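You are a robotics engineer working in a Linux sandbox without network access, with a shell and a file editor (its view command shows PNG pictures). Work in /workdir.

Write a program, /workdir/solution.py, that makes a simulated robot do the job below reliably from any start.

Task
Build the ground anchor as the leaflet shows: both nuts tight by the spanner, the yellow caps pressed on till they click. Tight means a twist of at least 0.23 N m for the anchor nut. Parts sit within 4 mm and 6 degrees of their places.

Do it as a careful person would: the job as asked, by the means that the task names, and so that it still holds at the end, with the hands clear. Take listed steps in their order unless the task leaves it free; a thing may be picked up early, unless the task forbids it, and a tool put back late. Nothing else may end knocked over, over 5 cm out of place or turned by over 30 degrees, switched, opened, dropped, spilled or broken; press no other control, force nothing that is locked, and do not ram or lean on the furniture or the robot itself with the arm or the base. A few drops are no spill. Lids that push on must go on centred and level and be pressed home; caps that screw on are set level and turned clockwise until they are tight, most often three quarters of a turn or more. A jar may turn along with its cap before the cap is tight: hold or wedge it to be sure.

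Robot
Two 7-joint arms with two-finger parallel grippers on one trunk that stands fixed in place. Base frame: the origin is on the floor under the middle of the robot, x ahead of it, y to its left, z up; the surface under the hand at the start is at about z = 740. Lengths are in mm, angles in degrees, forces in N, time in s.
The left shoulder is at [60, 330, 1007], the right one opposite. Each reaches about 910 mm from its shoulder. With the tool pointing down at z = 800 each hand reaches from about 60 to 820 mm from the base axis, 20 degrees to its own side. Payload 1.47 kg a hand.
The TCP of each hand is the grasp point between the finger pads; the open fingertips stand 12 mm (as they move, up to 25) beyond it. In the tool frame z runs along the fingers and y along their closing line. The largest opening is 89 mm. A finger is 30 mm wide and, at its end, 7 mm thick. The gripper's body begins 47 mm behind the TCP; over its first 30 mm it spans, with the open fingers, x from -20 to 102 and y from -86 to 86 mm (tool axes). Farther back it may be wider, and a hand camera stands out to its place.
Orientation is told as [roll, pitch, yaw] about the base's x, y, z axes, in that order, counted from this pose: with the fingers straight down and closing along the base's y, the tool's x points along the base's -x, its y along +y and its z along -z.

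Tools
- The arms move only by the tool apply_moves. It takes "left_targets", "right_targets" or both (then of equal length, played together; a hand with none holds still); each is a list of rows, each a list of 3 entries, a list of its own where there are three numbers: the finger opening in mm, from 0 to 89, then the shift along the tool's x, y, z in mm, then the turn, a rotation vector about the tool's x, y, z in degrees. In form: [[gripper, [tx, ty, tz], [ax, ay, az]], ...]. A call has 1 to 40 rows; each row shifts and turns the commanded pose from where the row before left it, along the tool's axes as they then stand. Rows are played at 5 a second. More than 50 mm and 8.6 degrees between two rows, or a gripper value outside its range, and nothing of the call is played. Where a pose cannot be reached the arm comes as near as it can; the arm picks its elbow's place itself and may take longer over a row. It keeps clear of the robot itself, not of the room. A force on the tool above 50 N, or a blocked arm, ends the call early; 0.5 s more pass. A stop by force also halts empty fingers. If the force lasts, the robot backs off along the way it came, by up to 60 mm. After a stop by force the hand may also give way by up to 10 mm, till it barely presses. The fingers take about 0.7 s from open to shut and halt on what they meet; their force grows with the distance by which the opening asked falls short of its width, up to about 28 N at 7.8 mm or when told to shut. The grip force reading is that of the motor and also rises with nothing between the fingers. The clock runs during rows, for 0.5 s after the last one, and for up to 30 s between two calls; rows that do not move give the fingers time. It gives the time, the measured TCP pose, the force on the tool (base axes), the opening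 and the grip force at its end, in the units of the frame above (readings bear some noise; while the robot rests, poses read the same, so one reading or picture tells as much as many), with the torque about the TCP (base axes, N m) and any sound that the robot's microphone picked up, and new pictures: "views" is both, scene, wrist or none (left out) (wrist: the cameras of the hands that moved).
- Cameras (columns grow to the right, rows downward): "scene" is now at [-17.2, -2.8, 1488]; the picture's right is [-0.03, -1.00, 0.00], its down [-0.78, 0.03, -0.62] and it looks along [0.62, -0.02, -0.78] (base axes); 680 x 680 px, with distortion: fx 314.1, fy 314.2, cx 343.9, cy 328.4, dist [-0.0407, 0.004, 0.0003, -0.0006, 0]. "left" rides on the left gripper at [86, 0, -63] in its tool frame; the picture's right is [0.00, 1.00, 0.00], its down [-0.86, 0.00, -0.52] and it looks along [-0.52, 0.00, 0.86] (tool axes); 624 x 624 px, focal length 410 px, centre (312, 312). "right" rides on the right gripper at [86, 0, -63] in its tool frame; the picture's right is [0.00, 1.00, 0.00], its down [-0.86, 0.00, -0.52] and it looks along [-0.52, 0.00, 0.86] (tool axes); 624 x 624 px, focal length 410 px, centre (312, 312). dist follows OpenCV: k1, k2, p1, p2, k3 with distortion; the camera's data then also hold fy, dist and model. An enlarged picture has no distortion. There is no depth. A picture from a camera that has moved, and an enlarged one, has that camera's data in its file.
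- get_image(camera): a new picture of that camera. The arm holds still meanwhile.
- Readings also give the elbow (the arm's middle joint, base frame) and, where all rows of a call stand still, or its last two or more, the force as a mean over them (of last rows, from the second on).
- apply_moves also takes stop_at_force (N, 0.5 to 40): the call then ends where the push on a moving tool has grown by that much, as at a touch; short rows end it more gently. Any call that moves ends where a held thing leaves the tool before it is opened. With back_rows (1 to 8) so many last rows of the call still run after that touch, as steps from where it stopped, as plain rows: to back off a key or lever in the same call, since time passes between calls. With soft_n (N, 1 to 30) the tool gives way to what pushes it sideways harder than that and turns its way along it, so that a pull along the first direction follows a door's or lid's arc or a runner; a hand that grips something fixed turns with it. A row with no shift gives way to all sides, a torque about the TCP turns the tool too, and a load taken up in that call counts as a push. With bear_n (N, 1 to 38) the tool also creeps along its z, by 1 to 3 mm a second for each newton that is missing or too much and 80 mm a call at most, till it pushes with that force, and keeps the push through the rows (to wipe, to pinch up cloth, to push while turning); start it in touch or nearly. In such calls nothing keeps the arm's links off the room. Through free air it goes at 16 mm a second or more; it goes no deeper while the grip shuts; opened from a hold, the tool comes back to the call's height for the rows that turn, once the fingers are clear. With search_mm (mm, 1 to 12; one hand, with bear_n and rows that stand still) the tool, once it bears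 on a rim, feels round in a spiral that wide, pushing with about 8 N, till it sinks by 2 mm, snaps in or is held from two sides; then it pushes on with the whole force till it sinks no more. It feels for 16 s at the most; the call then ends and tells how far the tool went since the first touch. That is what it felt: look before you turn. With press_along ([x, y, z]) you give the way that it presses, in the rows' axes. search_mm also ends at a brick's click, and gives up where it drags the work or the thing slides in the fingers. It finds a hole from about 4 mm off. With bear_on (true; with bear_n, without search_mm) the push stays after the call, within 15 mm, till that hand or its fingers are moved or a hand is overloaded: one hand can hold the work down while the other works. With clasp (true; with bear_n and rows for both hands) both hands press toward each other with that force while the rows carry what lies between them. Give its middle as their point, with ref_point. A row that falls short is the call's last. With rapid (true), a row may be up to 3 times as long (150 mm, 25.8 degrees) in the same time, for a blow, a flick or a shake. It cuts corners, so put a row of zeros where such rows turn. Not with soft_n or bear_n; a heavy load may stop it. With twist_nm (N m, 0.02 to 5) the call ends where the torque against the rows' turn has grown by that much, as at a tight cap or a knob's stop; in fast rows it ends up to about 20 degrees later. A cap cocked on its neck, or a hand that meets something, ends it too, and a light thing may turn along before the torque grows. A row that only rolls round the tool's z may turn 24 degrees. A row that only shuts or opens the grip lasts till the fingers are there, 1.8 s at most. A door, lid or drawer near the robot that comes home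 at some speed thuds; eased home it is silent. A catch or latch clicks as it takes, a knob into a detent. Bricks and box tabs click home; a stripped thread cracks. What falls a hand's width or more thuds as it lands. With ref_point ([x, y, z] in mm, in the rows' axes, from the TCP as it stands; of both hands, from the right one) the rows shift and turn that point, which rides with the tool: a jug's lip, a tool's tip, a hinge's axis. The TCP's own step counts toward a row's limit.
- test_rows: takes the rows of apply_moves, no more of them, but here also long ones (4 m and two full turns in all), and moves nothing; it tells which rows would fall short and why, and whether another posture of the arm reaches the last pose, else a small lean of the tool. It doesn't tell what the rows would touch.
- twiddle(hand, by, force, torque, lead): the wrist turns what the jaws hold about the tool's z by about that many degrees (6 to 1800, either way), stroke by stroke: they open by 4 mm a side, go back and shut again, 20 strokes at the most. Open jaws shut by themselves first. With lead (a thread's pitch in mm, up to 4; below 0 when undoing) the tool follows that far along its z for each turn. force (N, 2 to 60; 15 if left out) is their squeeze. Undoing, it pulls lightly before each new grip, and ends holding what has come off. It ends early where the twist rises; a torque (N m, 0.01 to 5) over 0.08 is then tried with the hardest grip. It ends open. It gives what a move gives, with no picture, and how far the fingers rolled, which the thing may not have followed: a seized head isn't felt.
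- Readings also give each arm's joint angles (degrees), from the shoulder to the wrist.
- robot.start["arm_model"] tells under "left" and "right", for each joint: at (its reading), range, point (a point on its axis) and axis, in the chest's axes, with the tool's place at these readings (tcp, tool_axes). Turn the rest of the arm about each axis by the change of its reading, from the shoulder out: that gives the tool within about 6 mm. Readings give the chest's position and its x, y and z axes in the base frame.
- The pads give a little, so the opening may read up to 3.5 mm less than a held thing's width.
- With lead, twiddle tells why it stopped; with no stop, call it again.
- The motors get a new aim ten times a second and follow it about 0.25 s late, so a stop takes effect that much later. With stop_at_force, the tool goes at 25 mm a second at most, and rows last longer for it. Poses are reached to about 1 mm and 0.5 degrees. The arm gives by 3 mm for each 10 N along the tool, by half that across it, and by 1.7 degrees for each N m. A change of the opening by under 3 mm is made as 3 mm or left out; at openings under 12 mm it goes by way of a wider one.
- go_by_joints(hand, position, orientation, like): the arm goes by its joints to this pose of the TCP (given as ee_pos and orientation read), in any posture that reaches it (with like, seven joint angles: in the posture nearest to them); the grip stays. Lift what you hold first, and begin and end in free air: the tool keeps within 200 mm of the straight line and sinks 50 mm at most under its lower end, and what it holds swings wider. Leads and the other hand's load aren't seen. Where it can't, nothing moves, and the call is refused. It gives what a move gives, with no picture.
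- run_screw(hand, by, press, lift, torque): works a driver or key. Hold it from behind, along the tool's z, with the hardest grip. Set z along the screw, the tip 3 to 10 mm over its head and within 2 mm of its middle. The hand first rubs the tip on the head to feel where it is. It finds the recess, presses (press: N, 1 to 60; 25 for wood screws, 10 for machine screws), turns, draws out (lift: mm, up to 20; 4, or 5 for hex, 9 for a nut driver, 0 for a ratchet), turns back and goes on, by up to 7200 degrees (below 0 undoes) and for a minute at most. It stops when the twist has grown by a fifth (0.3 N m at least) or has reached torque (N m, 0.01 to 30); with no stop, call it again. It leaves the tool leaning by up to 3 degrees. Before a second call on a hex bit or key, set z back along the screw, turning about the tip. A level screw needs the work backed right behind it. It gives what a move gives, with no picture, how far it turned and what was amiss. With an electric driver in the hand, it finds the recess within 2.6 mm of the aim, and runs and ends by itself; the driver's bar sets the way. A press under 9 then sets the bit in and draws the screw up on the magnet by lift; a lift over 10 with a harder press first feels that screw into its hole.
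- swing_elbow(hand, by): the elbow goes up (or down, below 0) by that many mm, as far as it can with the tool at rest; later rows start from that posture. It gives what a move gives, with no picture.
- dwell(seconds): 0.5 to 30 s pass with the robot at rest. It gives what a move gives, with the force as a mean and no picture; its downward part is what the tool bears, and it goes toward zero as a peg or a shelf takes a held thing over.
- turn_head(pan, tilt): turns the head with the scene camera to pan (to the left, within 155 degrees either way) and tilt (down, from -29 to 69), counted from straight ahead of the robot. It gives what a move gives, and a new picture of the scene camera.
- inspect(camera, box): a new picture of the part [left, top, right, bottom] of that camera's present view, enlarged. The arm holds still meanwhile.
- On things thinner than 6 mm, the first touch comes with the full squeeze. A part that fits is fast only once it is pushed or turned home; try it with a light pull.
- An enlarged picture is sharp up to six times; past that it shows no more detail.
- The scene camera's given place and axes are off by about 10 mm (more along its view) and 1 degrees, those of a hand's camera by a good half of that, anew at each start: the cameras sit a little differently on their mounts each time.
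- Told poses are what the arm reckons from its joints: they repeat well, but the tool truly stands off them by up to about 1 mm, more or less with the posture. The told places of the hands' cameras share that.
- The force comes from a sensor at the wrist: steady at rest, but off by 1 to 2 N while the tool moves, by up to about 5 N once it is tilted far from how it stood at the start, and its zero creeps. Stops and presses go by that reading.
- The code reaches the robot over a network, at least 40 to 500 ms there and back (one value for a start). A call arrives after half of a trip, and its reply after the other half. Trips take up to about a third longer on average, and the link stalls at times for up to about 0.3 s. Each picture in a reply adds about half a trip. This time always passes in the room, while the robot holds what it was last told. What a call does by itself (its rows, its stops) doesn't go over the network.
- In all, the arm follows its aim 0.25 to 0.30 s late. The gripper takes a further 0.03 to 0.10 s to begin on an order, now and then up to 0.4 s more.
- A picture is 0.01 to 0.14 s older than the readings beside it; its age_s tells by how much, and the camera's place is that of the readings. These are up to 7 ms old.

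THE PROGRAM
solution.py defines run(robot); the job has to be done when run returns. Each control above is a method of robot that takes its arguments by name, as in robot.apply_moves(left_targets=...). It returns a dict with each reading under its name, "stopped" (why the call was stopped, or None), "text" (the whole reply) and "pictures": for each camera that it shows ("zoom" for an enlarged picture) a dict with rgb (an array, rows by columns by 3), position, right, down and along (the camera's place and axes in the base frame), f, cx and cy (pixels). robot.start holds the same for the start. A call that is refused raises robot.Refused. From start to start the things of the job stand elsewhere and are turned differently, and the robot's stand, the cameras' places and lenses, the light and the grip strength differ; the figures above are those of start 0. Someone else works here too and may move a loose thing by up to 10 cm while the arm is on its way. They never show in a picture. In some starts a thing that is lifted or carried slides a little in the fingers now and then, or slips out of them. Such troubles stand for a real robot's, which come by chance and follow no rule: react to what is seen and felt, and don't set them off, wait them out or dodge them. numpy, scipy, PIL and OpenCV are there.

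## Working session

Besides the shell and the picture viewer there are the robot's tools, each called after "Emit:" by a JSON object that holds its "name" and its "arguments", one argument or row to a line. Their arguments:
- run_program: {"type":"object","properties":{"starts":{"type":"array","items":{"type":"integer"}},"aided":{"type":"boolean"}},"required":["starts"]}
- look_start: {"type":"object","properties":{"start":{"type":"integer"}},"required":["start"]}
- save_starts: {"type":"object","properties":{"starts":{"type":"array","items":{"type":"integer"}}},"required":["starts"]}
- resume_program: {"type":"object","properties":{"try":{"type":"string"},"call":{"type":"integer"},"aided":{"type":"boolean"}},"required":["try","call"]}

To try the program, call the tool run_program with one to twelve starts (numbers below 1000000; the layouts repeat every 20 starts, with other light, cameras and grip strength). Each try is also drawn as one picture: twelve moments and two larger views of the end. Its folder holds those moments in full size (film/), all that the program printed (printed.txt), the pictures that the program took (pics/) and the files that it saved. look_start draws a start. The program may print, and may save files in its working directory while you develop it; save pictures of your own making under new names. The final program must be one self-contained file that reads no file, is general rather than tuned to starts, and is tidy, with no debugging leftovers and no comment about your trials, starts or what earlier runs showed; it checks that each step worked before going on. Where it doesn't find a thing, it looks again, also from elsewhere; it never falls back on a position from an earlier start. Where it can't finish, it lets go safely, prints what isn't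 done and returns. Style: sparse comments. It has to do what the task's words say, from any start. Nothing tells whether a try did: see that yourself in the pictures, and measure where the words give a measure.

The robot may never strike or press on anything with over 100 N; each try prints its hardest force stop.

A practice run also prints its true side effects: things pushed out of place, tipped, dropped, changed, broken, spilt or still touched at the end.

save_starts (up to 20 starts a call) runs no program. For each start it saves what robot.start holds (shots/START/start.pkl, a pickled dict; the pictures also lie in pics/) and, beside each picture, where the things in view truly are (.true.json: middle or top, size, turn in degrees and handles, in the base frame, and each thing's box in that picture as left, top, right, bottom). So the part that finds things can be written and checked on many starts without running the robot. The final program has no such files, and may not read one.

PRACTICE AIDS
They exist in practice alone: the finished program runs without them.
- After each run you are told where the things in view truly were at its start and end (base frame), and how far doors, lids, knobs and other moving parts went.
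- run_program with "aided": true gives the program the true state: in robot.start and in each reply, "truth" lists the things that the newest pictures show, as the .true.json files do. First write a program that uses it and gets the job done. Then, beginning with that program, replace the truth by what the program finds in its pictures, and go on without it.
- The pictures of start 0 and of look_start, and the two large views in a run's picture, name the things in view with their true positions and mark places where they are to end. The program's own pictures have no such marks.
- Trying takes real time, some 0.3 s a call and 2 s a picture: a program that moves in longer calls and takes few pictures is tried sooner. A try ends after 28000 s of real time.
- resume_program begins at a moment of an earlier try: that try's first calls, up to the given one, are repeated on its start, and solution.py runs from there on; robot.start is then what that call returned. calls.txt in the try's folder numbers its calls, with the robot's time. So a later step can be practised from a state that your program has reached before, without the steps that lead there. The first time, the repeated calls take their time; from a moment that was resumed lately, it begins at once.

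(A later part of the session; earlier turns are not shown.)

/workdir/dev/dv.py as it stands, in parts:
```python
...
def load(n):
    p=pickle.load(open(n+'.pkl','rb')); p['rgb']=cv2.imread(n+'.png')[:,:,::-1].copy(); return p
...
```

```bash
cd /workdir; cat dev/p2_vision.py
```

```text
# ---------------------------------------------------------------- pictures

CAMERA_TILT = np.radians(31.14)
CAMERA_MOUNT = Pose([86.0, 0.0, -63.0], np.array([
    [0.0, -np.cos(CAMERA_TILT), -np.sin(CAMERA_TILT)],
    [1.0, 0.0, 0.0],
    [0.0, -np.sin(CAMERA_TILT), np.cos(CAMERA_TILT)]]))


def told_camera(picture):
    axes = np.stack([picture["right"], picture["down"], picture["along"]], 1)
    return Pose(picture["position"], Rotation.from_matrix(axes).as_matrix())


class View:
    """A picture with the place of its camera."""

    def __init__(self, picture, camera, tool=None, opening=None, gains=1.0):
        self.image = picture["rgb"].astype(np.float32) * np.float32(gains)
        self.camera, self.tool, self.opening = camera, tool, opening
        self.f = np.array([picture["f"], picture.get("fy", picture["f"])])
        self.centre = np.array([picture["cx"], picture["cy"]]) - 0.5
        self.dist = picture.get("dist")

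    def pixels(self, points, camera=None):
        q = (camera or self.camera).inv()(points)
        u = q[..., :2] / np.maximum(q[..., 2:], 1.0)
        if self.dist is not None:
            r2 = np.minimum((u ** 2).sum(-1, keepdims=True), 4.0)
            u = u * (1 + self.dist[0] * r2 + self.dist[1] * r2 ** 2)
        return self.centre + self.f * u

    def scale(self, point):
        return self.f[0] / max(self.camera.inv()(point)[2], 1.0)

    def shows(self, points):
        """Which points lie in the picture and are not hidden by the hand's own fingers."""
        u = self.pixels(points)
        seen = (u > 2).all(-1) & (u < np.array(self.image.shape[1::-1]) - 3).all(-1)
        if self.tool is not None:
            q, eye = self.tool.inv()(points), self.tool.inv()(self.camera.p)
            tip, half = tip_reach(self.opening), self.opening / 2
            for x in (15.5, 5.0, -5.0, -15.5):
                t = (x - eye[0]) / np.minimum(q[..., 0] - eye[0], -1e-6)
                y, z = np.abs(eye[1] + t * (q[..., 1] - eye[1])), eye[2] + t * (q[..., 2] - eye[2])
                thickness = 8.0 + 7.0 * (z < tip - 9) + 2.0 * np.maximum(tip - 36 - z, 0)
                seen &= ~((t < 1) & (z < tip + 0.5) & (y > half) & (y < half + thickness))
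        return seen

    def colours(self, points, image=None):
        u = self.pixels(points).astype(np.float32)
        flat = u.reshape(-1, u.shape[-2], 2)
        image = self.image if image is None else image
        values = cv2.remap(image, flat[..., 0], flat[..., 1], cv2.INTER_LINEAR, borderMode=cv2.BORDER_REPLICATE)
        return values.reshape(u.shape[:-1] + image.shape[2:])


def blueness(rgb):
    return (rgb[..., 2] - rgb[..., 0]) / (rgb.sum(-1) + 20)


def redness(rgb):
    return (rgb[..., 0] - rgb[..., 1] - np.abs(rgb[..., 1] - rgb[..., 2])) / (rgb.sum(-1) + 20)


def yellowness(rgb):
    return (rgb[..., 1] - rgb[..., 2] - np.abs(rgb[..., 0] - rgb[..., 1])) / (rgb.sum(-1) + 20)


def tones(rgb):
    return 16 * np.sqrt(rgb + 4)


def red_tones(rgb):
    return 150 * np.clip(redness(rgb), -0.05, 0.4)[..., None]


class Shape:
    """The edges of a thing (points with their directions) in its own frame, and its colour."""

    def __init__(self, name, edges, patches, colour, period=360, blur=0.5, feature=tones, tube=0.0):
        self.name, self.edges, self.colour = name, edges, colour
        self.patches = np.array([[x, y, 0.0] for x, y in patches])
        self.period, self.blur, self.feature, self.tube = period, blur, feature, tube
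        self.radius = np.linalg.norm(edges[:, :2], axis=1).max() + tube

    def outline(self, pose, eye):
        points, along = pose(self.edges[:, :3]), self.edges[:, 3:] @ pose.R.T
        if not self.tube:
            return points, along
        side = self.tube * unit(np.cross(along, points - eye))
        return np.vstack([points + side, points - side]), np.vstack([along, along])

    def coloured(self, view, pose):
        points = pose(self.patches)
        points = points[view.shows(points)]
        return len(points) > 0 and bool(self.colour(np.median(view.colours(points), axis=0)))


def edge_field(view, shape, centre, half, mm):
    """Edge directions (as doubled angles) on a level plane around centre."""
    steps = [np.arange(-n, n + 1) * mm for n in np.ceil(np.asarray(half) / mm).astype(int)]
    x, y = np.meshgrid(centre[0] + steps[0], centre[1] + steps[1], indexing="ij")
    points = np.stack([x, y, np.full_like(x, centre[2])], -1)
    smooth = cv2.GaussianBlur(view.image, (0, 0), max(0.5, 0.4 * mm * view.scale(centre)))
    image = cv2.GaussianBlur(shape.feature(view.colours(points, smooth)).astype(np.float32), (0, 0), 0.7)
    gx, gy = np.gradient(np.atleast_3d(image), axis=(0, 1))
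    field = ((gx + 1j * gy) ** 2).mean(-1)
    strength = np.sqrt(np.abs(field)) + 1e-6
    seen = view.shows(points)
    floor = max(1.2, 2.5 * np.median(strength[seen])) if seen.any() else 1.0
    return field / (strength * (strength + floor)) * seen, points


def match(view, shape, centre, reach, yaws=None, count=1):
    """The best level poses of a shape within reach of centre, as (score, pose)."""
    mm = shape.blur
    centre = np.asarray(centre, float)
    n = int(shape.radius / mm) + 5
    field, points = edge_field(view, shape, centre, np.broadcast_to(reach, 2) + n * mm, mm)
    real, imag = np.float32(field.real), np.float32(field.imag)
    step = min(10.0, np.degrees(2 * mm / shape.radius))
    if not shape.period:
        yaws = [0.0]
    elif yaws is None or yaws[1] - yaws[0] >= shape.period:
        yaws = np.arange(0, shape.period, step)
    else:
        yaws = np.linspace(*yaws, int(np.ceil((yaws[1] - yaws[0]) / step)) // 2 * 2 + 1)
    best, best_yaw = None, None
    for yaw in yaws:
        edge, along = shape.outline(Pose(R=spin(yaw)), view.camera.p - centre)
        kernel = np.zeros((2 * n + 1, 2 * n + 1), complex)
        cell = np.round(edge[:, :2] / mm).astype(int) + n
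        np.add.at(kernel, (cell[:, 0], cell[:, 1]), -(along[:, 0] + 1j * along[:, 1]) ** 2 / len(edge))
        score = sum(cv2.matchTemplate(a, cv2.GaussianBlur(np.float32(b), (0, 0), 0.7), cv2.TM_CCORR)
                    for a, b in ((real, kernel.real), (imag, kernel.imag)))
        if best is None:
            best, best_yaw = score, np.full(score.shape, yaw)
        best_yaw[score > best] = yaw
        best = np.maximum(best, score)
    found = []
    for _ in range(count):
        i, j = np.unravel_index(best.argmax(), best.shape)
        if best[i, j] < 0:
            break
        found.append((float(best[i, j]), Pose(points[i + n, j + n], spin(best_yaw[i, j]))))
        gap = int(0.4 * shape.radius / mm)
        best[max(i - gap, 0):i + gap + 1, max(j - gap, 0):j + gap + 1] = -1
    return found


def nearest_edges(view, image, points, along, span):
    """Looks across each outline point for an edge; gives its pixel, the normal and a weight."""
    u = view.pixels(points)
    tangent = unit(view.pixels(points + 0.05 * along) - u)
    normal = tangent[:, ::-1] * [1, -1]
    s = np.arange(-np.ceil(span) - 1, np.ceil(span) + 1.1, 0.5)
    profile = 0
    for offset in (-3, -1.5, 0, 1.5, 3):
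        at = np.float32(u[:, None] + s[None, :, None] * normal[:, None] + offset * tangent[:, None])
        profile = profile + cv2.remap(image, at[..., 0], at[..., 1], cv2.INTER_LINEAR,
                                      borderMode=cv2.BORDER_REPLICATE) / 5
    profile = np.atleast_3d(profile)
    slope = np.sqrt(((profile[:, 2:] - profile[:, :-2]) ** 2).mean(-1))
    s = s[2:-2]
    before, here, after = slope[:, :-2], slope[:, 1:-1], slope[:, 2:]
    peaks = np.sqrt(here) * ((here >= before) & (here > after)) * np.exp(-(s / span) ** 2)
    row, k = np.arange(len(u)), peaks.argmax(1)
    a, b, c = before[row, k], here[row, k], after[row, k]
    shift = s[k] + np.clip(0.25 * (a - c) / np.minimum(a - 2 * b + c, -1e-6), -0.5, 0.5)
    weight = np.clip((b - 0.7) / 2.0, 0, 1) * (peaks[row, k] > 0)
    return u + shift[:, None] * normal, normal, weight


def refine(views, shape, start, leeway, prior=None):
    """Fits a shape's pose to the edges in the views; gives the pose and the share of edges that agree.

    leeway: the expected error of the prior pose (sideways, in height, in tilt).
    """
    prior = prior or start
    sigma = np.array([leeway[0], leeway[0], leeway[1], leeway[2], leeway[2], 30.0 if shape.period else 1e-3])
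    images = [cv2.GaussianBlur(shape.feature(v.image).astype(np.float32), (0, 0), 1.0) for v in views]

    def posed(x):
        return Pose(prior.p + x[:3], turn(x[3:]) @ prior.R)

    x = np.r_[start.p - prior.p, vector_of(start.R @ prior.R.T)]
    support = 0.0
    for width in np.array([3.0, 2.0, 1.2, 0.7, 0.5, 0.5]) * shape.blur:
        seen = []
        for view, image in zip(views, images):
            points, along = shape.outline(posed(x), view.camera.p)
            shown = view.shows(points)
            if shown.sum() < 0.25 * len(points):
                continue
            scale = view.scale(posed(x).p)
            span = max(width * scale, 2.0)
            seen.append((view, shown, scale, span, *nearest_edges(view, image, points[shown], along[shown], span)))
        if not seen:
            return start, 0.0

        def misses(x):
            return np.concatenate([
                ((view.pixels(shape.outline(posed(x), view.camera.p)[0][shown]) - u) * normal).sum(1) / scale
                for view, shown, scale, _, u, normal, _ in seen])

        weight = np.concatenate([s[6] for s in seen])
        spread = np.concatenate([np.full(len(s[6]), s[3] / s[2] / 3) for s in seen])
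        for _ in range(4):
            r = misses(x)
            J = np.stack([(misses(x + 0.01 * e) - r) / 0.01 for e in np.eye(6)], 1)
            w = weight / (1 + (r / spread) ** 2) / spread ** 2 * 16 * len(seen) / len(r)
            x = x - np.linalg.solve(J.T @ (w[:, None] * J) + np.diag(sigma ** -2), J.T @ (w * r) + x / sigma ** 2)
        support = float(np.mean(weight * (np.abs(misses(x)) < 1.5 * spread)))
    return posed(x), support


def ring_of(radius, n=8):
    return arc((0, 0), radius, n=n)[:, :2]


def is_metal(rgb):
    return abs(blueness(rgb)) < 0.13


HEXAGON = [17 / np.sqrt(3) * np.array([np.cos(a), np.sin(a)]) for a in np.radians(np.arange(0, 361, 60))]
JAW_ANGLE = -15.0
JAW_EDGES = np.vstack([line((1, 8.7), (12.5, 8.7), trim=0), line((1, -8.7), (12, -8.7), trim=0),
                       arc((0, 0), 8.7, start=90, end=270, n=16)])
JAW_EDGES = np.hstack([JAW_EDGES[:, :3] @ spin(JAW_ANGLE).T, JAW_EDGES[:, 3:] @ spin(JAW_ANGLE).T])
HEAD_EDGES = np.vstack([
    JAW_EDGES,
    chain([(-17, -10.5), (-14.1, -12.5), (-9, -15.3), (-5.2, -16.6), (-0.5, -16.8), (1.8, -16.5), (6, -15.2),
           (8.7, -13.8)], n=2, trim=0.25),
    chain([(13.4, 9.7), (12.1, 11.4), (9.4, 14), (6.2, 16.1), (3.8, 17.1), (0.8, 17.8), (-3, 18), (-6.9, 17.4),
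           (-9.8, 16.3), (-15, 13.7), (-19.2, 11.4)], n=2, trim=0.25)])
SHANK_Y, SHANK_HOLD = 2.0, -70.0
SPANNER_EDGES = np.vstack([
    HEAD_EDGES, line((-48, 8.9), (-102, 8.5), -1.5, n=20), line((-48, -4.9), (-102, -4.4), -1.5, n=20),
    chain([(-134.4, 13), (-141, 16.9), (-146, 17.8), (-151, 16.9), (-155.7, 14.6)], -1.0, n=3, trim=0.2),
    chain([(-159, -4.6), (-155, -8.9), (-149, -11.6), (-143.7, -11.6), (-138.3, -9.5), (-132.3, -6.2)],
          -1.0, n=3, trim=0.2)])

RIVET = Shape("rivet", arc((0, 0), 4.45, n=40), [(0, 0)], is_metal, period=0, blur=0.3)
RIVET_SET = Shape("plate", np.vstack([arc(r, 4.45, n=20) for r in RIVETS]), RIVETS[:, :2], is_metal, blur=0.8)
STUD = Shape("stud", arc((0, 0), 4.0, n=32), [(0, 0)], is_metal, period=0, blur=0.25)
BOW = arc((-22, 0), 42, 46, 90, 270, n=36)
RING = Shape("ring", np.vstack([
    line((0, -34), (0, 34), n=18, trim=0.03), arc((-12, 34), 12, start=0, end=90, n=4),
    line((-12, 46), (-22, 46), n=2, trim=0.25), BOW, line((-22, -46), (-12, -46), n=2, trim=0.25),
    arc((-12, -34), 12, start=270, end=360, n=4)]),
    [*BOW[::4, :2], (0, -25), (0, 0), (0, 25)], lambda rgb: redness(rgb) > 0.15,
    blur=1.5, feature=red_tones, tube=5.9)
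CLAMP = Shape("clamp", np.vstack([box(-33, 14, -38, 38, n=16), arc((0, 22), 5.5, n=20), arc((0, -22), 5.5, n=20)]),
              [(x, y) for x in (-25, -12) for y in (-28, 0, 28)] + [(5, 0)],
              lambda rgb: rgb.max() < 110 and is_metal(rgb), blur=0.7)
WASHER = Shape("washer", np.vstack([arc((0, 0), 12.9, n=56), arc((0, 0), 5.3, n=24)]), ring_of(9),
               is_metal, period=0, blur=0.4)
NUT = Shape("nut", np.vstack([chain(HEXAGON, n=8, trim=0.15), arc((0, 0), 5.3, n=24)]), ring_of(7),
            lambda rgb: blueness(rgb) < -0.08, period=60, blur=0.35)
CAP = Shape("cap", arc((0, 0), 11.3, n=64), ring_of(7), lambda rgb: yellowness(rgb) > 0.12 and blueness(rgb) < -0.2,
            period=0, blur=0.5)
SPANNER = Shape("spanner", SPANNER_EDGES, [(x, SHANK_Y) for x in (-15, -30, -55, -70, -85, -100, -135)],
                is_metal, blur=1.2)
SPANNER_HEAD = Shape("spanner", HEAD_EDGES, [(-14, 0), (-14, 6), (-3, 13), (-3, -12)], is_metal, blur=0.4)


def find_slab(view, centre, reach, mm=3.0):
    """The pose of the grey block on the blue board, or None."""
    x, y = np.meshgrid(*[c + np.arange(-r, r, mm) for c, r in zip(centre, reach)], indexing="ij")
    points = np.stack([x, y, np.full_like(x, centre[2])], -1)
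    seen = view.shows(points)
    rgb = view.colours(points, cv2.GaussianBlur(view.image, (0, 0), 1.0))
    shade = np.where(seen & (rgb.sum(-1) > 90), blueness(rgb), -1.0)
    level = np.sort(shade.ravel())[-int(12000 / mm ** 2)]
    blue, grey = np.float32(shade > level - 0.09), np.float32(np.abs(shade - level + 0.2) < 0.1)
    i, j = np.mgrid[-135:135.1:mm, -135:135.1:mm]
    best = 1.35, None
    for yaw in range(-30, 31, 5):
        local = np.stack([i, j, 0 * i], -1) @ spin(yaw)
        block = np.float32(inside(local, SLAB_BOX, -4))
        around = np.float32(inside(local, SLAB_BOX, 22) & ~inside(local, SLAB_BOX, 4))
        score = sum(cv2.filter2D(a, -1, k / k.sum(), borderType=cv2.BORDER_CONSTANT)
                    for a, k in ((grey, block), (blue, around)))
        if score.max() > best[0]:
            best = score.max(), Pose(points[np.unravel_index(score.argmax(), score.shape)], spin(yaw))
    return best[1]
```

```bash
cd /workdir; cat dev/p4_job.py; cat dev/hook.py; cat dev/t1.py; cat dev/last.sh
```

```text
# ---------------------------------------------------------------- the job

class Grip:
    """A way to hold a part: the tool's pose in the part's frame and the width between the pads."""

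    def __init__(self, point, yaw, tips, width, play=5.0, cost=0.0):
        self.hold = Pose([point[0], point[1], tips + tip_reach(width)], hand_axes(yaw))
        self.width, self.opening, self.cost = width, min(width + 2 * play, OPEN), cost


class Part:
    """rest: the heights of its frame above the board as it lies ready, and above any flat surface."""

    def __init__(self, shape, rest, height, side, grips, leeway=(5.0, 0.7, 0.5), close_shape=None):
        self.shape, self.rest, self.height, self.side = shape, rest, height, side
        self.grips, self.leeway, self.name = grips, leeway, shape.name
        self.close_shape = close_shape or shape


def bow_grips():
    for point in arc((-22, 0), 42, 46, 115, 245, n=13):
        yaw = np.degrees(np.arctan2(point[4], point[3]))
        for flip in (0, 180):
            yield Grip(point, yaw + flip, -4.0, 13.5, play=7.0, cost=abs(point[1]) / 400)


PARTS = {part.name: part for part in (
    Part(RING, (10.0, 6.0), 6.0, 1, list(bow_grips()), leeway=(5.0, 5.0, 8.0)),
    Part(CLAMP, (14.0, 14.0), 14.0, 1,
         [Grip((-9.5, 0), yaw, -7.0, 47.0, play=4.0) for yaw in (90, 270)]
         + [Grip((-9.5, 0), yaw, -6.0, 76.0, play=4.0, cost=0.05) for yaw in (0, 180)]),
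    Part(WASHER, (11.0, 3.0), 3.0, -1, [Grip((0, 0), yaw, -4.0, 26.0) for yaw in range(0, 360, 15)]),
    Part(NUT, (14.0, 8.0), 8.0, -1, [Grip((0, 0), yaw, -6.5, 17.0) for yaw in range(0, 360, 60)]),
    Part(CAP, (15.8, 15.8), 15.8, -1, [Grip((0, 0), yaw, -9.0, 26.0) for yaw in range(0, 360, 15)]),
    Part(SPANNER, (16.5, 7.0), 7.0, 0, [Grip((SHANK_HOLD, SHANK_Y), 180, -8.5, 13.5)], close_shape=SPANNER_HEAD))}


class Job:
    def __init__(self, robot):
        self.robot = robot
        self.left, self.right = Arm(robot, "left"), Arm(robot, "right")
        self.rough = None

    # ---- getting about

    def cruise(self, arm):
        return (arm.anchor or self.rough).p[2] + STUD_TOP + 55

    def go(self, arm, goal, grip=None):
        if not arm.travel(goal, self.cruise(arm), grip):
            raise Trouble("a move was cut short")

    def park(self, arm):
        height = self.rough.p[2] + 230 if self.rough else arm.aim.p[2]
        y = (self.rough.p[1] if self.rough else 0.0) * 0.5 + arm.sign * 400
        arm.travel(Pose([330.0, y, height], hand_axes(0)), height - 80)

    def use(self, arm):
        other = self.right if arm is self.left else self.left
        if abs(other.aim.p[1] - self.rough.p[1]) < 330:
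            self.park(other)
        if arm.anchor is None:
            self.calibrate(arm)
        return arm

    # ---- finding the anchor

    def find_anchor(self):
        picture = self.robot.start["pictures"]["scene"]
        for head in ((0, 55), (25, 50), (-25, 50), None):
            view = View(picture, told_camera(picture))
            slab = find_slab(view, [450.0, 0.0, TABLE_Z - TABLE + SLAB], (400, 550))
            if slab:
                self.rough = slab.raised(-SLAB)
                return
            if head:
                self.park(self.left), self.park(self.right)
                picture = self.robot.turn_head(pan=head[0], tilt=head[1])["pictures"]["scene"]
        raise Trouble("the slab was not found")

    @staticmethod
    def sight_rivets(view, anchor, reach, yaw_range):
        """The pixels of the rivet heads that can be made out, by their numbers."""
        found = match(view, RIVET_SET, anchor.p, reach, (anchor.yaw - yaw_range, anchor.yaw + yaw_range))
        sighted = {}
        for k, point in enumerate(found[0][1](RIVETS) if found else ()):
            for score, start in match(view, RIVET, point, 3.5):
                pose, support = refine([view], RIVET, start, (3.0, 0.01, 0.01))
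                if score > 0.25 and support > 0.5:
                    sighted[k] = view.pixels(pose.p)
        return sighted

    def calibrate(self, arm):
        """Finds the camera's true place on the hand and the anchor's pose from several views of the rivets."""
        yaw = self.rough.yaw
        self.go(arm, arm.view_pose(self.rough.p, 330, hand_axes(yaw, (0, 20, 0))), OPEN)
        view = arm.look()
        slab = find_slab(view, self.rough.raised(SLAB).p, (220, 240), 2.0)
        if slab is None:
            raise Trouble("the hand's camera does not show the slab")
        grey = np.median(view.colours(slab(box(-68, 70, -80, 80, n=20)[:, :3])), axis=0)
        arm.gains = grey.mean() / grey
        first = slab.raised(-SLAB)

        def unpack(x):
            return CAMERA_MOUNT @ Pose(x[:3], turn(x[3:6])), Pose(first.p + x[6:9], spin(x[9]) @ first.R)

        def misses(x):
            mount, anchor = unpack(x)
            return np.concatenate([(view.pixels(anchor(RIVETS[k]), view.tool @ mount) - u) / view.scale(anchor.p)
                                   for view, k, u in sightings])

        def costs(x):
            r = misses(x) / 0.25
            return np.r_[np.sign(r) * np.sqrt(2 * np.log1p(r ** 2 / 2 + 1e-12)), x / [6, 6, 6, 0.7, 0.7, 0.7, 20, 20, 8, 8]]

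        x, sightings, anchor = np.zeros(10), [], first
        views = [(0, (0, 20, 0), 280), (0, (0, 0, 0), 175), (0, (20, 0, 0), 210), (0, (-20, 0, 0), 210),
                 (0, (0, 24, 0), 190), (90, (0, 0, 0), 190), (180, (0, 0, 0), 210), (135, (0, 0, 0), 260),
                 (45, (0, 10, 0), 230), (0, (0, -10, 0), 230)]
        for count, (about, lean, distance) in enumerate(views, 1):
            self.go(arm, arm.view_pose(anchor.p, distance, hand_axes(yaw + arm.sign * about, lean)))
            view = arm.look(anchor.p, 80)
            sighted = self.sight_rivets(view, anchor, 14 if sightings else 22, 2 if sightings else 8)
            if len(sighted) >= 3:
                sightings += [(view, k, u) for k, u in sighted.items()]
                x = least_squares(lambda x: np.r_[misses(x) / 0.5, costs(x)[-10:]], x, loss="soft_l1").x
                x = least_squares(costs, x).x
                arm.mount, anchor = unpack(x)
            if count >= 7 and len(sightings) >= 22 and np.median(np.abs(misses(x))) < 0.3:
                arm.anchor = anchor
                return
        raise Trouble("the rivets could not be made out")

    # ---- finding and taking parts

    @staticmethod
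    def locate(view, shape, guess, reach, leeway, yaw_range=6):
        """The shape's pose near the guess, or None."""
        for _, level in match(view, shape, guess.p, reach, (guess.yaw - yaw_range, guess.yaw + yaw_range), 2):
            start = Pose(level.p, turn(lean_and_yaw(guess.R)[0]) @ (level.R if shape.period else spin(guess.yaw)))
            pose, support = refine([view], shape, start, leeway, Pose(guess.p, start.R))
            if support > 0.5 and shape.coloured(view, pose):
                return pose
        return None

    def candidates(self, arm, part):
        """Looks over the board, the likelier side first, and yields the poses of what may be the part."""
        side = part.side or -1
        spots = [(0, 205 * side), (-100, 0)] if part.side else [(-100, 0), (0, 205 * side)]
        for x, y in spots + [(0, -205 * side)]:
            centre = arm.anchor([x, y, BOARD])
            self.go(arm, arm.view_pose(centre, 340, hand_axes(arm.anchor.yaw, (0, 22, 0))), OPEN)
            view = arm.look(centre, 135)
            found = match(view, part.shape, centre + part.rest[0] * UP, 150, count=4)
            for score, start in found:
                if score > 0.25 and part.shape.coloured(view, start):
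                    pose, support = refine([view], part.shape, start, part.leeway)
                    if support > 0.4:
                        yield view, pose

    def crowding(self, arm, view, part, pose, grip):
        """How much stands in the fingers' way for this grip; infinite where the hand must not go."""
        tool, anchor = pose @ grip.hold, arm.anchor
        half, tip = grip.opening / 2, tip_reach(grip.width)
        hull = [(x, s * (half + y), tip - z) for x in (-16, 0, 16) for s in (-1, 1)
                for y, z in ((0, 0), (8, 0), (15, 10), (15, 35), (18, 40), (40, 60))]
        hull += [(x, y, -47) for x in (-20, 40, 103) for y in (-30, 0, 30)]
        q = anchor.inv()(tool(hull))
        if (inside(q, SLAB_BOX, 1.0) & (q[:, 2] < SLAB + 1)).any() or q[:, 0].max() > BOARD_BOX[1] + 45:
            return np.inf
        soles = tool([(x, s * y, tip) for x in np.linspace(-18, 18, 13) for s in (-1, 1)
                      for y in np.linspace(grip.width / 2 + 2, half + 11, 7)])
        rgb = view.colours(soles)
        other = blueness(rgb) < 0.08
        if part.shape is RING:
            other &= redness(rgb) < 0.05
        return float(other.mean())

    def choose_grip(self, arm, view, part, pose, target):
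        best = np.inf, None
        for grip in part.grips:
            yaw = hand_yaw(pose @ grip.hold)
            if not arm.can_turn_to(yaw) or (target and not arm.can_turn_to(hand_yaw(target @ grip.hold))):
                continue
            cost = grip.cost + abs(arm.wound(yaw)) / 3000 + self.crowding(arm, view, part, pose, grip)
            best = min(best, (cost, grip), key=lambda option: option[0])
        return best[1]

    def take(self, arm, part, target=None):
        """Picks the part up and gives its pose in the tool's frame."""
        for _ in range(4):
            for view, pose in self.candidates(arm, part):
                grip = self.choose_grip(arm, view, part, pose, target)
                held = grip and self.grasp(arm, part, pose, grip, view)
                if held:
                    return held
                if grip:
                    break
        raise Trouble(f"the {part.name} could not be picked up")

    def grasp(self, arm, part, pose, grip, overview):
        shape = part.close_shape
        self.go(arm, (pose @ grip.hold).raised(26), grip.opening)
        view = arm.look(pose(shape.edges[:, :3].mean(0)), shape.radius + 6)
        near = self.locate(view, shape, pose, 6, part.leeway)
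        if near is None:
            return None
        if part.shape in (RING, SPANNER) and norm(near.p - pose.p) < 4:
            near = refine([view, overview], part.shape, near, part.leeway)[0]
        goal = near @ grip.hold
        arm.move(goal.raised(14))
        if not arm.feel(goal, 5, step=4) and arm.pose.p[2] > goal.p[2] + 1.5:
            arm.move(goal.raised(40))
            return None
        arm.set_grip(grip.width - 10)
        held = arm.pose.inv() @ near
        if not -4.5 < arm.width - grip.width < 3:
            arm.set_grip(grip.opening)
            arm.move(goal.raised(40))
            return None
        arm.move(arm.aim.raised(14), step=7, rest=0)
        self.found_at = near
        return held

    def in_hand(self, arm, part, held):
        """Where the part now sits in the fingers."""
        shape, guess = part.close_shape, arm.pose @ held
        view = arm.look(guess(shape.edges[:, :3].mean(0)), shape.radius + 6)
        pose = self.locate(view, shape, view.tool @ held, 8, (2.0, 1.0, 3.0) if shape is not RING else (3, 4, 8))
        if pose is None:
            raise Trouble(f"the {part.name} is not seen in the fingers")
        return view.tool.inv() @ pose

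    def bring(self, arm, part, held, hover):
        """Carries the part to the hover pose, allowing for how it sits in the fingers."""
        self.go(arm, (hover @ held.inv()).raised(3))
        held = self.in_hand(arm, part, held)
        goal = hover @ held.inv()
        arm.move(goal)
        arm.settle(goal)
        return self.in_hand(arm, part, held)

    def let_go(self, arm, opening):
        arm.set_grip(opening)
        arm.move(arm.aim.raised(30), step=10, rest=0)

    def fit(self, arm, name, target, lift):
        part = PARTS[name]
        held = self.take(arm, part, target if part.shape.period == 360 else None)
        if part.shape.period != 360:
            target = Pose(target.p, spin(arm.anchor.yaw + (Pose(R=DOWN) @ held).yaw))
        held = self.bring(arm, part, held, target.raised(lift))
        goal = target @ held.inv()
        arm.feel(goal.raised(-1.5), 4)
        return held, arm.pose.p[2] - goal.p[2]


def run(robot):
    pass


# ---- dev hook
import pickle as _pk, time as _time, traceback as _tb
np.set_printoptions(precision=2, suppress=True, linewidth=220)
_S = dict(n=0, calls=0, verbose=True, save=True, job=None)
_call = Arm.call
def _c(self, control, **a):
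    r = _call(self, control, **a); _S['calls'] += 1
    extra = [k for k in r['text'].split('\n') if not k.startswith(('left_', 'right_', 'time_s', 'chest', 'head')) and 'joints allow' not in k and k.strip()]
    extra = [e.replace("the force on the tool changed by as much as was asked; the commanded pose now lies on the row's line, as far along as the tool got", 'touch') for e in extra]
    if control not in ('inspect', 'get_image') and (_S['verbose'] or extra):
        s = self.side
        print(f"  #{_S['calls']} t{r['time_s']} {s[0]} {control[:5]} p{r[s+'_ee_pos']} o{r[s+'_orientation']} F{r[s+'_force']} T{r[s+'_ft_torque']} w{r[s+'_gripper_width']}/{r[s+'_grasp_force']}".replace(', ', ' '), *extra)
    return r
Arm.call = _c
_look = Arm.look
def _l(self, point=None, radius=None):
    v = _look(self, point, radius); _S['calls'] += 1; _S['n'] += 1; v.n = _S['n']
    if _S['save']:
        cv2.imwrite(f"v{v.n:03d}.png", np.clip(v.image / np.float32(self.gains), 0, 255).round().astype(np.uint8)[:, :, ::-1])
        an = self.anchor
        _pk.dump(dict(cam=(v.camera.p, v.camera.R), tool=(v.tool.p, v.tool.R), opening=v.opening, f=v.f, centre=v.centre, gains=self.gains, side=self.side, anchor=None if an is None else (an.p, an.R), point=point), open(f"v{v.n:03d}.pkl", 'wb'))
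    return v
Arm.look = _l
def ps(p, ref=None):
    if p is None: return 'None'
    if ref is not None: p = ref.inv() @ p
    l, y = lean_and_yaw(p.R if p.R[2, 2] > 0 else p.R @ DOWN)
    return '[%.2f %.2f %.2f | %.1f %.1f y%.1f]' % (*p.p, l[0], l[1], y)
_refine = refine
def refine(views, shape, start, leeway, prior=None):
    pose, sup = _refine(views, shape, start, leeway, prior)
    if shape.name not in ('rivet',):
        v = views[0]; n = getattr(v, 'n', 0)
        print(f"    v{n} {shape.name} {ps(pose)} sup {sup:.2f} col {shape.coloured(v, pose)}" + (f" tool {ps(Pose(R=DOWN) @ v.tool.inv() @ pose)}" if v.tool is not None and norm(v.tool.p - pose.p) < 110 else ''))
        if _S['save']:
            im = getattr(v, 'ov', None)
            if im is None: im = v.ov = np.ascontiguousarray(np.clip(255 * (v.image / 255) ** .7, 0, 255).astype(np.uint8))
            P = shape.outline(pose, v.camera.p)[0]
            for u in v.pixels(P[v.shows(P)]): cv2.circle(im, tuple(np.round(u * 8).astype(int).tolist()), 9, (0, 255, 0) if sup > .5 else (255, 0, 255), -1, cv2.LINE_AA, 3)
            cv2.putText(im, f'v{n}', (5, 22), 0, .8, (255, 255, 0), 2)
            cv2.imwrite(f"o{n:03d}.jpg", im[:, :, ::-1])
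    return pose, sup
_cal = Job.calibrate
def _k(self, arm):
    vb = _S['verbose']; _S['verbose'] = False
    _cal(self, arm); _S['verbose'] = vb
    d = CAMERA_MOUNT.inv() @ arm.mount
    print('CAL', arm.side, d.p, vector_of(d.R), ps(arm.anchor), arm.gains, 'call', _S['calls'])
Job.calibrate = _k
def dump(job, name):
    st = {}
    for a in (job.left, job.right):
        st[a.side] = dict(mount=(a.mount.p.tolist(), a.mount.R.tolist()), gains=np.array(a.gains).tolist(), anchor=None if a.anchor is None else (a.anchor.p.tolist(), a.anchor.R.tolist()), aim=(a.aim.p.tolist(), a.aim.R.tolist()), grip=a.grip)
    st['rough'] = (job.rough.p.tolist(), job.rough.R.tolist())
    open(name + '.state', 'w').write(repr(st)); print('STATE', name, 'after call', _S['calls'])
def restore(job, st):
    for a in (job.left, job.right):
        s = st[a.side]; a.mount = Pose(*s['mount']); a.gains = np.array(s['gains']); a.anchor = s['anchor'] and Pose(*s['anchor']); a.aim = Pose(*s['aim']); a.grip = s['grip']
    job.rough = Pose(*st['rough'])
def run(robot):
    j=Job(robot); j.find_anchor(); print(robot.get_image(camera="left")["text"]); _S["calls"]+=1
    a=j.use(j.left); A=a.anchor
    print('RING'); held,short=j.fit(a,'ring',A@Pose([GROOVE_X,0,PLATE+6]),38); print('short',short); j.let_go(a,24)
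    print('CLAMP'); held,short=j.fit(a,'clamp',A@Pose([34,0,CLAMP_TOP]),STUD_TOP-CLAMP_TOP+14+2); print('short',short); j.let_go(a,a.width+10)
    a=j.use(j.right); A=a.anchor
    dump(j,'clamp')
    for s in STUDS:
        print('WASHER'); held,short=j.fit(a,'washer',A@Pose(s+WASHER_TOP*UP),STUD_TOP-WASHER_TOP+3+2); print('short',short); j.let_go(a,34)
    dump(j,'washers')
#!/bin/bash
cd /workdir; d=$(ls -d runs/* | tail -${1:-1} | head -1); echo $d; cut -c1-${2:-190} $d/printed.txt
```

```bash
cd /workdir; dev/last.sh 1 200 | tail -90; ls runs/007_start2 | head -30; nproc
```

```text
  #44 t84.5 l apply p[355.9 229.2 781.2] o[0.0 -0.1 89.8] F[-0.4 0.3 0.6] T[-0.04 -0.07 0.0] w54.7/0.1
  #45 t86.3 l apply p[355.9 229.3 781.4] o[-0.1 -0.1 89.8] F[-1.4 1.0 2.2] T[0.09 -0.11 0.05] w46.4/26.4
  #46 t87.5 l apply p[355.8 229.5 795.4] o[0.0 -0.1 89.8] F[-0.1 0.0 -2.6] T[-0.01 -0.02 -0.01] w46.4/26.2
  #47 t91.0 l apply p[434.9 18.1 862.0] o[-0.4 -0.2 89.7] F[-0.1 0.0 -2.3] T[0.0 -0.01 0.0] w46.4/26.3
    v15 clamp [444.45 19.62 845.09 | 0.3 -0.4 y0.0] sup 0.85 col True tool [1.51 -9.44 -16.97 | -0.0 -0.1 y-89.7]
  #49 t92.7 l apply p[435.6 17.2 859.4] o[-0.4 -0.2 89.7] F[0.1 0.2 -2.5] T[-0.03 0.03 0.0] w46.4/26.4
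  #50 t94.1 l apply p[435.8 17.2 859.6] o[-0.4 -0.2 89.7] F[0.1 0.2 -2.2] T[-0.02 0.02 -0.01] w46.4/26.4
  #51 t95.5 l apply p[435.2 18.1 858.9] o[-0.4 -0.2 89.7] F[-0.3 0.1 -2.6] T[-0.01 -0.03 -0.01] w46.4/26.3
  #52 t96.9 l apply p[435.4 18.2 858.9] o[-0.4 -0.2 89.7] F[-0.1 0.1 -2.4] T[-0.01 -0.01 -0.01] w46.4/26.5
  #53 t98.3 l apply p[436.2 18.7 859.0] o[-0.4 -0.2 89.7] F[-0.1 -0.1 -2.7] T[0.01 0.0 -0.01] w46.4/26.3
    v16 clamp [445.76 20.22 842.08 | 0.2 -0.3 y-0.0] sup 0.88 col True tool [1.51 -9.44 -16.99 | 0.1 -0.1 y-89.7]
  #55 t104.0 l apply p[436.6 18.7 828.5] o[-0.3 -0.2 89.8] F[0.1 -0.1 -2.6] T[0.01 0.02 0.0] w46.4/26.4
short -0.5027814413808755
  #56 t105.8 l apply p[436.2 18.2 828.2] o[-0.3 -0.2 89.8] F[-0.1 0.2 0.5] T[-0.03 0.0 0.0] w56.0/0.0
  #57 t107.2 l apply p[436.3 18.3 857.9] o[-0.4 -0.2 89.8] F[-0.4 0.2 0.2] T[-0.04 -0.05 0.0] w56.4/0.0
  #58 t111.8 l apply p[330.4 409.9 1023.0] o[0.2 0.0 0.1] F[-0.1 -0.1 0.4] T[0.01 -0.01 -0.01] w56.4/0.1
CAL right [-1.39  6.37 -7.52] [ 0.44  0.52 -0.42] [410.29 19.63 793.09 | 0.0 0.0 y0.6] [0.97 0.99 1.04] call 74
STATE clamp after call 74
WASHER
  #75 t144.9 r apply p[410.8 -188.3 986.9] o[0.1 22.4 1.0] F[0.0 -0.2 -0.1] T[0.03 0.01 0.0] w88.7/0.0
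    v25 washer [477.78 -143.98 762.40 | 0.0 -0.0 y-0.0] sup 1.00 col True
  #77 t148.8 r apply p[475.7 -144.1 807.5] o[-0.2 0.1 0.4] F[0.0 0.1 -0.3] T[0.0 0.01 0.0] w35.9/0.2
    v26 washer [479.31 -145.74 762.72 | -0.0 0.2 y-0.0] sup 0.99 col True tool [3.65 -1.49 -44.78 | 0.2 0.1 y-0.4]
  #79 t150.5 r apply p[477.6 -146.1 795.9] o[-0.3 0.3 0.4] F[-0.1 -0.1 -0.2] T[0.03 0.0 0.0] w35.9/0.1
  #80 t152.1 r apply p[477.3 -145.9 781.8] o[-0.3 0.3 0.4] F[-0.3 -0.1 -0.4] T[0.02 -0.03 -0.02] w35.9/0.1
  #81 t153.9 r apply p[477.4 -146.3 781.9] o[-0.3 0.3 0.4] F[0.0 -0.1 0.3] T[0.01 -0.02 0.0] w26.0/25.1
  #82 t155.1 r apply p[477.1 -146.1 796.2] o[-0.3 0.3 0.4] F[-0.1 0.0 -0.3] T[0.0 -0.01 -0.02] w26.0/25.7
  #83 t158.3 r apply p[439.7 41.0 851.6] o[-0.3 0.4 0.8] F[-0.1 0.0 -0.1] T[0.0 -0.02 -0.01] w26.0/25.4
    v27 washer [441.61 40.79 832.43 | -0.0 0.2 y0.4] sup 0.86 col True tool [2.03 -0.15 -19.16 | 0.2 -0.2 y-0.4]
  #85 t159.9 r apply p[439.4 42.2 849.2] o[-0.3 0.3 0.8] F[-0.2 -0.5 1.5] T[0.05 -0.01 -0.01] w26.0/25.8
  #86 t161.3 r apply p[439.3 41.9 849.2] o[-0.3 0.3 0.8] F[0.3 -0.1 1.7] T[0.02 -0.04 -0.01] w26.0/25.3
  #87 t162.7 r apply p[441.1 42.4 849.1] o[-0.3 0.4 0.8] F[0.2 -0.1 0.0] T[0.03 0.0 -0.01] w26.0/25.4
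  #88 t164.2 r apply p[441.9 42.3 849.6] o[-0.3 0.4 0.8] F[0.0 -0.1 -0.2] T[0.02 0.0 -0.01] w26.0/25.2
  #89 t165.6 r apply p[440.9 42.2 850.4] o[-0.3 0.4 0.8] F[-0.1 0.0 -0.5] T[0.01 0.0 -0.02] w26.0/25.6
  #90 t167.0 r apply p[442.3 42.1 850.7] o[-0.3 0.4 0.8] F[-0.1 -0.1 -0.2] T[0.01 -0.01 -0.01] w26.0/26.2
    v28 washer [444.24 41.88 831.50 | -0.2 -0.5 y0.4] sup 0.85 col True tool [2.05 -0.15 -19.19 | 0.1 -0.8 y-0.4]
  #92 t169.1 r apply p[442.4 41.9 848.1] o[-0.3 0.4 0.8] F[0.0 -0.4 -0.1] T[0.0 0.0 -0.02] w26.0/25.8 stopped in row 4 (right hand): touch
short 13.498768558693428
  #93 t170.9 r apply p[441.6 42.1 848.4] o[-0.3 0.4 0.8] F[0.0 -0.2 -0.2] T[0.04 0.01 -0.02] w34.0/0.0
  #94 t172.3 r apply p[442.3 41.7 878.1] o[-0.3 0.3 0.8] F[-0.2 0.0 -0.3] T[0.01 -0.03 -0.01] w34.0/0.2
WASHER
  #95 t175.5 r apply p[413.7 -187.9 989.6] o[0.1 22.3 0.9] F[0.3 -0.3 -0.3] T[0.04 0.05 -0.01] w88.3/0.0
    v29 washer [478.75 -214.14 762.47 | -0.0 -0.0 y-0.0] sup 1.00 col True
  #97 t179.5 r apply p[480.1 -213.4 810.6] o[0.0 0.1 0.3] F[-0.2 0.0 -0.1] T[0.01 -0.03 -0.01] w36.5/0.0
    v30 washer [479.28 -215.68 762.57 | -0.1 0.2 y0.0] sup 0.98 col True tool [-0.75 -2.27 -48.03 | -0.1 0.1 y-0.3]
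  #99 t181.2 r apply p[480.3 -216.0 798.4] o[0.0 0.5 0.3] F[0.0 -0.3 0.3] T[0.04 0.0 -0.02] w36.5/0.0
  #100 t182.8 r apply p[480.7 -215.3 785.1] o[0.0 0.5 0.3] F[0.0 -0.2 -0.1] T[0.05 0.0 -0.01] w36.5/0.0
  #101 t184.8 r apply p[480.9 -214.1 787.0] o[0.1 0.4 0.4] F[-0.6 1.3 3.5] T[0.01 -0.02 -0.02] w16.3/0.0
  #102 t186.7 r apply p[480.8 -215.9 785.1] o[-0.4 0.4 0.4] F[0.2 0.0 0.0] T[0.01 0.03 -0.01] w36.5/0.0
  #103 t188.1 r apply p[479.8 -215.2 824.8] o[-0.5 0.4 0.4] F[0.1 -0.2 -0.3] T[0.05 0.03 -0.02] w36.5/0.1
  #104 t190.8 r apply p[413.9 -187.6 989.9] o[-0.1 22.1 0.7] F[0.0 0.1 -0.2] T[0.0 0.02 0.01] w88.7/0.1
    v31 washer [478.88 -215.19 762.45 | -0.0 -0.0 y-0.0] sup 0.95 col True
  #106 t194.7 r apply p[479.9 -215.0 811.0] o[-0.4 0.2 0.2] F[0.1 0.2 0.1] T[-0.02 0.01 0.0] w35.5/0.0
    v32 washer [479.26 -216.81 762.58 | -0.1 0.2 y0.0] sup 0.96 col True tool [-0.45 -1.52 -48.43 | 0.3 0.0 y-0.2]
  #108 t196.4 r apply p[480.0 -216.3 799.2] o[-0.4 0.2 0.2] F[0.3 0.0 -0.1] T[0.01 0.05 -0.02] w35.5/0.1
  #109 t198.0 r apply p[480.2 -216.8 784.8] o[-0.4 0.3 0.2] F[-0.1 -0.1 -0.1] T[0.02 -0.01 -0.01] w35.5/0.1
  #110 t199.9 r apply p[481.0 -216.6 786.9] o[-0.3 0.1 0.2] F[-0.2 -0.6 4.5] T[0.03 0.02 -0.01] w15.6/0.1
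  #111 t202.4 r apply p[480.9 -216.6 787.1] o[-0.4 0.2 0.2] F[-0.1 0.0 -0.2] T[0.0 -0.01 -0.02] w35.5/0.1
  #112 t203.8 r apply p[479.9 -216.0 824.8] o[-0.3 0.5 0.3] F[-0.1 0.0 0.0] T[0.0 -0.02 -0.01] w35.5/0.0
  #113 t206.4 r apply p[413.4 -187.6 990.0] o[0.3 22.3 1.1] F[0.1 -0.1 -0.2] T[0.02 0.02 -0.01] w88.7/0.0
    v33 washer [478.88 -215.04 762.39 | -0.0 0.0 y-0.0] sup 0.94 col True
  #115 t210.8 r apply p[479.1 -214.8 810.6] o[-0.2 0.3 0.0] F[0.1 -0.1 -0.1] T[0.03 0.02 -0.01] w35.9/0.0
    v34 washer [479.24 -216.58 762.65 | -0.1 0.2 y0.0] sup 0.96 col True tool [0.38 -1.63 -47.96 | 0.1 -0.1 y-0.0]
  #117 t212.4 r apply p[479.6 -215.8 799.0] o[-0.2 0.3 0.1] F[0.0 0.1 0.0] T[-0.01 -0.01 -0.02] w35.9/0.1
  #118 t214.0 r apply p[479.7 -216.6 785.1] o[-0.2 0.3 0.0] F[0.1 0.0 0.1] T[0.02 0.01 -0.02] w35.9/0.0
  #119 t216.4 r apply p[480.2 -215.4 786.8] o[-0.2 0.1 0.1] F[-1.0 0.0 5.2] T[-0.05 0.06 -0.01] w16.0/0.1
  #120 t218.6 r apply p[480.1 -215.4 786.9] o[-0.2 0.2 0.1] F[0.1 0.2 -0.2] T[-0.02 0.01 -0.01] w35.5/0.0
  #121 t220.0 r apply p[479.7 -216.4 825.1] o[-0.2 0.2 0.1] F[0.1 0.1 -0.2] T[-0.01 0.02 -0.02] w35.5/0.0
  #122 t222.6 r apply p[413.6 -187.2 989.8] o[0.0 22.3 0.7] F[0.1 -0.1 -0.2] T[0.0 0.02 0.0] w88.7/0.0
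    v35 washer [478.81 -214.91 762.46 | -0.0 -0.0 y-0.0] sup 0.98 col True
  #124 t226.5 r apply p[479.5 -214.4 811.2] o[-0.3 0.2 0.2] F[0.2 0.2 -0.1] T[-0.02 0.03 -0.01] w35.9/0.0
    v36 washer [479.48 -216.39 762.95 | -0.1 0.2 y0.0] sup 0.99 col True tool [0.17 -1.79 -48.26 | 0.1 -0.0 y-0.2]
  #126 t228.2 r apply p[479.7 -215.8 799.7] o[-0.3 0.2 0.3] F[0.0 0.1 0.0] T[-0.02 0.01 -0.01] w35.9/0.2
  #127 t229.8 r apply p[479.9 -216.1 785.7] o[-0.3 0.2 0.2] F[0.0 0.2 0.1] T[-0.03 0.01 -0.02] w35.9/0.1
  #128 t231.6 r apply p[479.6 -216.1 786.9] o[-0.3 0.2 0.3] F[-0.7 -0.2 3.0] T[0.0 0.02 -0.02] w16.0/0.0
  #129 t233.4 r apply p[479.8 -216.0 786.0] o[-0.3 0.2 0.3] F[-0.1 0.3 0.0] T[-0.04 -0.02 -0.01] w35.9/0.0
  #130 t234.8 r apply p[479.6 -215.7 825.3] o[-0.3 0.2 0.3] F[0.0 0.0 0.1] T[0.0 0.0 -0.01] w35.9/0.1
Traceback (most recent call last):
  File "solution.py", line 880, in run
    print('WASHER'); held,short=j.fit(a,'washer',A@Pose(s+WASHER_TOP*UP),STUD_TOP-WASHER_TOP+3+2); print('short',short); j.let_go(a,34)
                                ~~~~~^^^^^^^^^^^^^^^^^^^^^^^^^^^^^^^^^^^^^^^^^^^^^^^^^^^^^^^^^^^^
  File "solution.py", line 800, in fit
    held = self.take(arm, part, target if part.shape.period == 360 else None)
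  File "solution.py", line 750, in take
    raise Trouble(f"the {part.name} could not be picked up")
<run_path>.Trouble: the washer could not be picked up
calls.txt
clamp.state
film
film.png
o009.jpg
o010.jpg
o011.jpg
o012.jpg
o013.jpg
o014.jpg
o015.jpg
o016.jpg
o025.jpg
o026.jpg
o027.jpg
o028.jpg
o029.jpg
o030.jpg
o031.jpg
o032.jpg
o033.jpg
o034.jpg
o035.jpg
o036.jpg
pics
printed.txt
solution.py
v001.pkl
v001.png
v002.pkl
2
```

```bash
cd /workdir; cat dev/base.py | head -60; ls shots/2 shots/2/pics; python3 -c "
import json;d=json.load(open('shots/2/pics/000_scene.true.json'));print(json.dumps(d)[:3000])"
```

```text
import numpy as np, cv2, pickle
from scipy.spatial.transform import Rotation as Rot
R0=np.diag([-1.,1,-1])
def rpy(r,p,y): return Rot.from_euler('xyz',[r,p,y],degrees=True).as_matrix()@R0
class Bot:
    def __init__(s,robot):
        s.r=robot; s.last=robot.start; s.g={h:89. for h in('left','right')}; s.n=0
    def pose(s,h):
        return np.array(s.last[h+'_ee_pos'],float), rpy(*s.last[h+'_orientation'])
    def rows(s,h,p,R=None,g=None,step=45,astep=8):
        p0,R0_=s.pose(h)
        if R is None: R=R0_
        if g is None: g=s.g[h]
        rv=Rot.from_matrix(R0_.T@R).as_rotvec(degrees=True)
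        d=np.asarray(p,float)-p0
        n=int(max(1,np.ceil(np.linalg.norm(d)/step),np.ceil(np.linalg.norm(rv)/astep)))
        out=[];Rc=R0_
        for i in range(n):
            out.append([float(g),(Rc.T@d/n).tolist(),(rv/n).tolist()])
            Rc=Rc@Rot.from_rotvec(rv/n,degrees=True).as_matrix()
        return out
    def move(s,h,p,R=None,g=None,step=45,astep=8,tail=0,**kw):
        rows=s.rows(h,p,R,g,step,astep)
        s.g[h]=rows[0][0]
        rows+= [[s.g[h],[0,0,0],[0,0,0]]]*tail
        while len(rows)>40:
            s.last=s.r.apply_moves(**{h+'_targets':rows[:40]},**kw); rows=rows[40:]
        s.last=s.r.apply_moves(**{h+'_targets':rows},**kw)
        return s.last
    def raw(s,h,rows,**kw):
        s.g[h]=rows[-1][0]
        s.last=s.r.apply_moves(**{h+'_targets':rows},**kw); return s.last
    def show(s,h,tag=''):
        l=s.last
        print(tag,'t',l['time_s'],l[h+'_ee_pos'],l[h+'_orientation'],'F',l[h+'_force'],'T',l[h+'_ft_torque'],'w',l[h+'_gripper_width'],l[h+'_grasp_force'],'stop',l['stopped'],[k for k in l['text'].split('\n') if not k.startswith(('left_','right_','time_s','chest','head'))])
    def save(s,pic,name):
        cv2.imwrite(name+'.png',pic['rgb'][:,:,::-1])
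        pickle.dump({k:v for k,v in pic.items() if k!='rgb'}|{'last':{k:v for k,v in s.last.items() if k not in('pictures','arm_model')}},open(name+'.pkl','wb'))
    def pic(s,cam,name):
        p=s.r.get_image(camera=cam)['pictures'][cam]; s.save(p,name); return p
    def zoom(s,cam,box,name):
        p=s.r.inspect(camera=cam,box=[int(v) for v in box])['pictures']['zoom']; s.save(p,name); return p
def proj(pic,P):
    d=np.asarray(P,float)-pic['position']
    z=d@pic['along']
    return np.stack([pic['cx']+pic['f']*(d@pic['right'])/z, pic['cy']+pic['f']*(d@pic['down'])/z],-1)
CAM=np.array([86.,0,-63]); ALONG=np.array([-.5173,0,.8558])
def viewpose(P,dist,R): 
    return np.asarray(P,float)-R@(CAM+ALONG*dist)
shots/2:
pics
start.pkl

shots/2/pics:
000_left.json
000_left.png
000_left.true.json
000_right.json
000_right.png
000_right.true.json
000_scene.json
000_scene.png
000_scene.true.json
{"time_s": 0.0, "things": [{"name": "anchor ring", "centre": [457.0, 196.0, 763.0], "size": [111.0, 81.0, 17.0], "yaw": -162.0, "tilt": 8, "foot_top_z": [746.0, 780.0], "box": [249, 373, 279, 406]}, {"name": "ring clamp", "centre": [355.0, 230.0, 758.0], "size": [76.0, 47.0, 14.0], "yaw": -90.0, "tilt": 0, "foot_top_z": [751.0, 765.0], "box": [230, 415, 262, 435]}, {"name": "thick washer", "centre": [480.0, -145.0, 760.0], "size": [26.0, 26.0, 3.0], "yaw": -90.0, "tilt": 0, "foot_top_z": [759.0, 762.0], "box": [377, 373, 386, 381]}, {"name": "thick washer", "centre": [480.0, -215.0, 760.0], "size": [26.0, 26.0, 3.0], "yaw": -90.0, "tilt": 0, "foot_top_z": [759.0, 762.0], "box": [400, 372, 410, 380]}, {"name": "anchor nut", "centre": [410.0, -145.0, 761.0], "size": [17.0, 20.0, 8.0], "yaw": -90.0, "tilt": 0, "foot_top_z": [757.0, 765.0], "box": [382, 395, 389, 402]}, {"name": "nut cap",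 "centre": [340.0, -145.0, 759.0], "size": [26.0, 26.0, 17.0], "yaw": -90.0, "tilt": 0, "foot_top_z": [751.0, 768.0], "box": [384, 417, 395, 428]}, {"name": "anchor nut", "centre": [410.0, -215.0, 761.0], "size": [17.0, 20.0, 8.0], "yaw": -90.0, "tilt": 0, "foot_top_z": [757.0, 765.0], "box": [407, 393, 414, 400]}, {"name": "nut cap", "centre": [340.0, -215.0, 759.0], "size": [26.0, 26.0, 17.0], "yaw": -90.0, "tilt": 0, "foot_top_z": [751.0, 768.0], "box": [410, 415, 421, 427]}, {"name": "anchor slab", "centre": [412.0, 20.0, 789.0], "size": [190.0, 155.0, 75.0], "yaw": -90.0, "tilt": 0, "foot_top_z": [751.0, 826.0], "box": [288, 371, 363, 430]}, {"name": "ground anchor board", "centre": [390.0, 20.0, 752.0], "size": [640.0, 300.0, 24.0], "yaw": -90.0, "tilt": 0, "foot_top_z": [740.0, 764.0], "box": [193, 361, 458, 476]}, {"name": "fitting spanner", "centre": [280.0, -11.0, 764.0], "size": [176.0, 35.0, 7.0], "yaw": -90.0, "tilt": 0, "foot_top_z": [761.0, 768.0], "box": [304, 438, 375, 454]}, {"name": "anchor leaflet", "centre": [712.0, 26.0, 873.0], "size": [420.0, 193.0, 265.0], "yaw": -98.0, "tilt": 0, "foot_top_z": [740.0, 1005.0], "box": [256, 253, 390, 352]}]}
```

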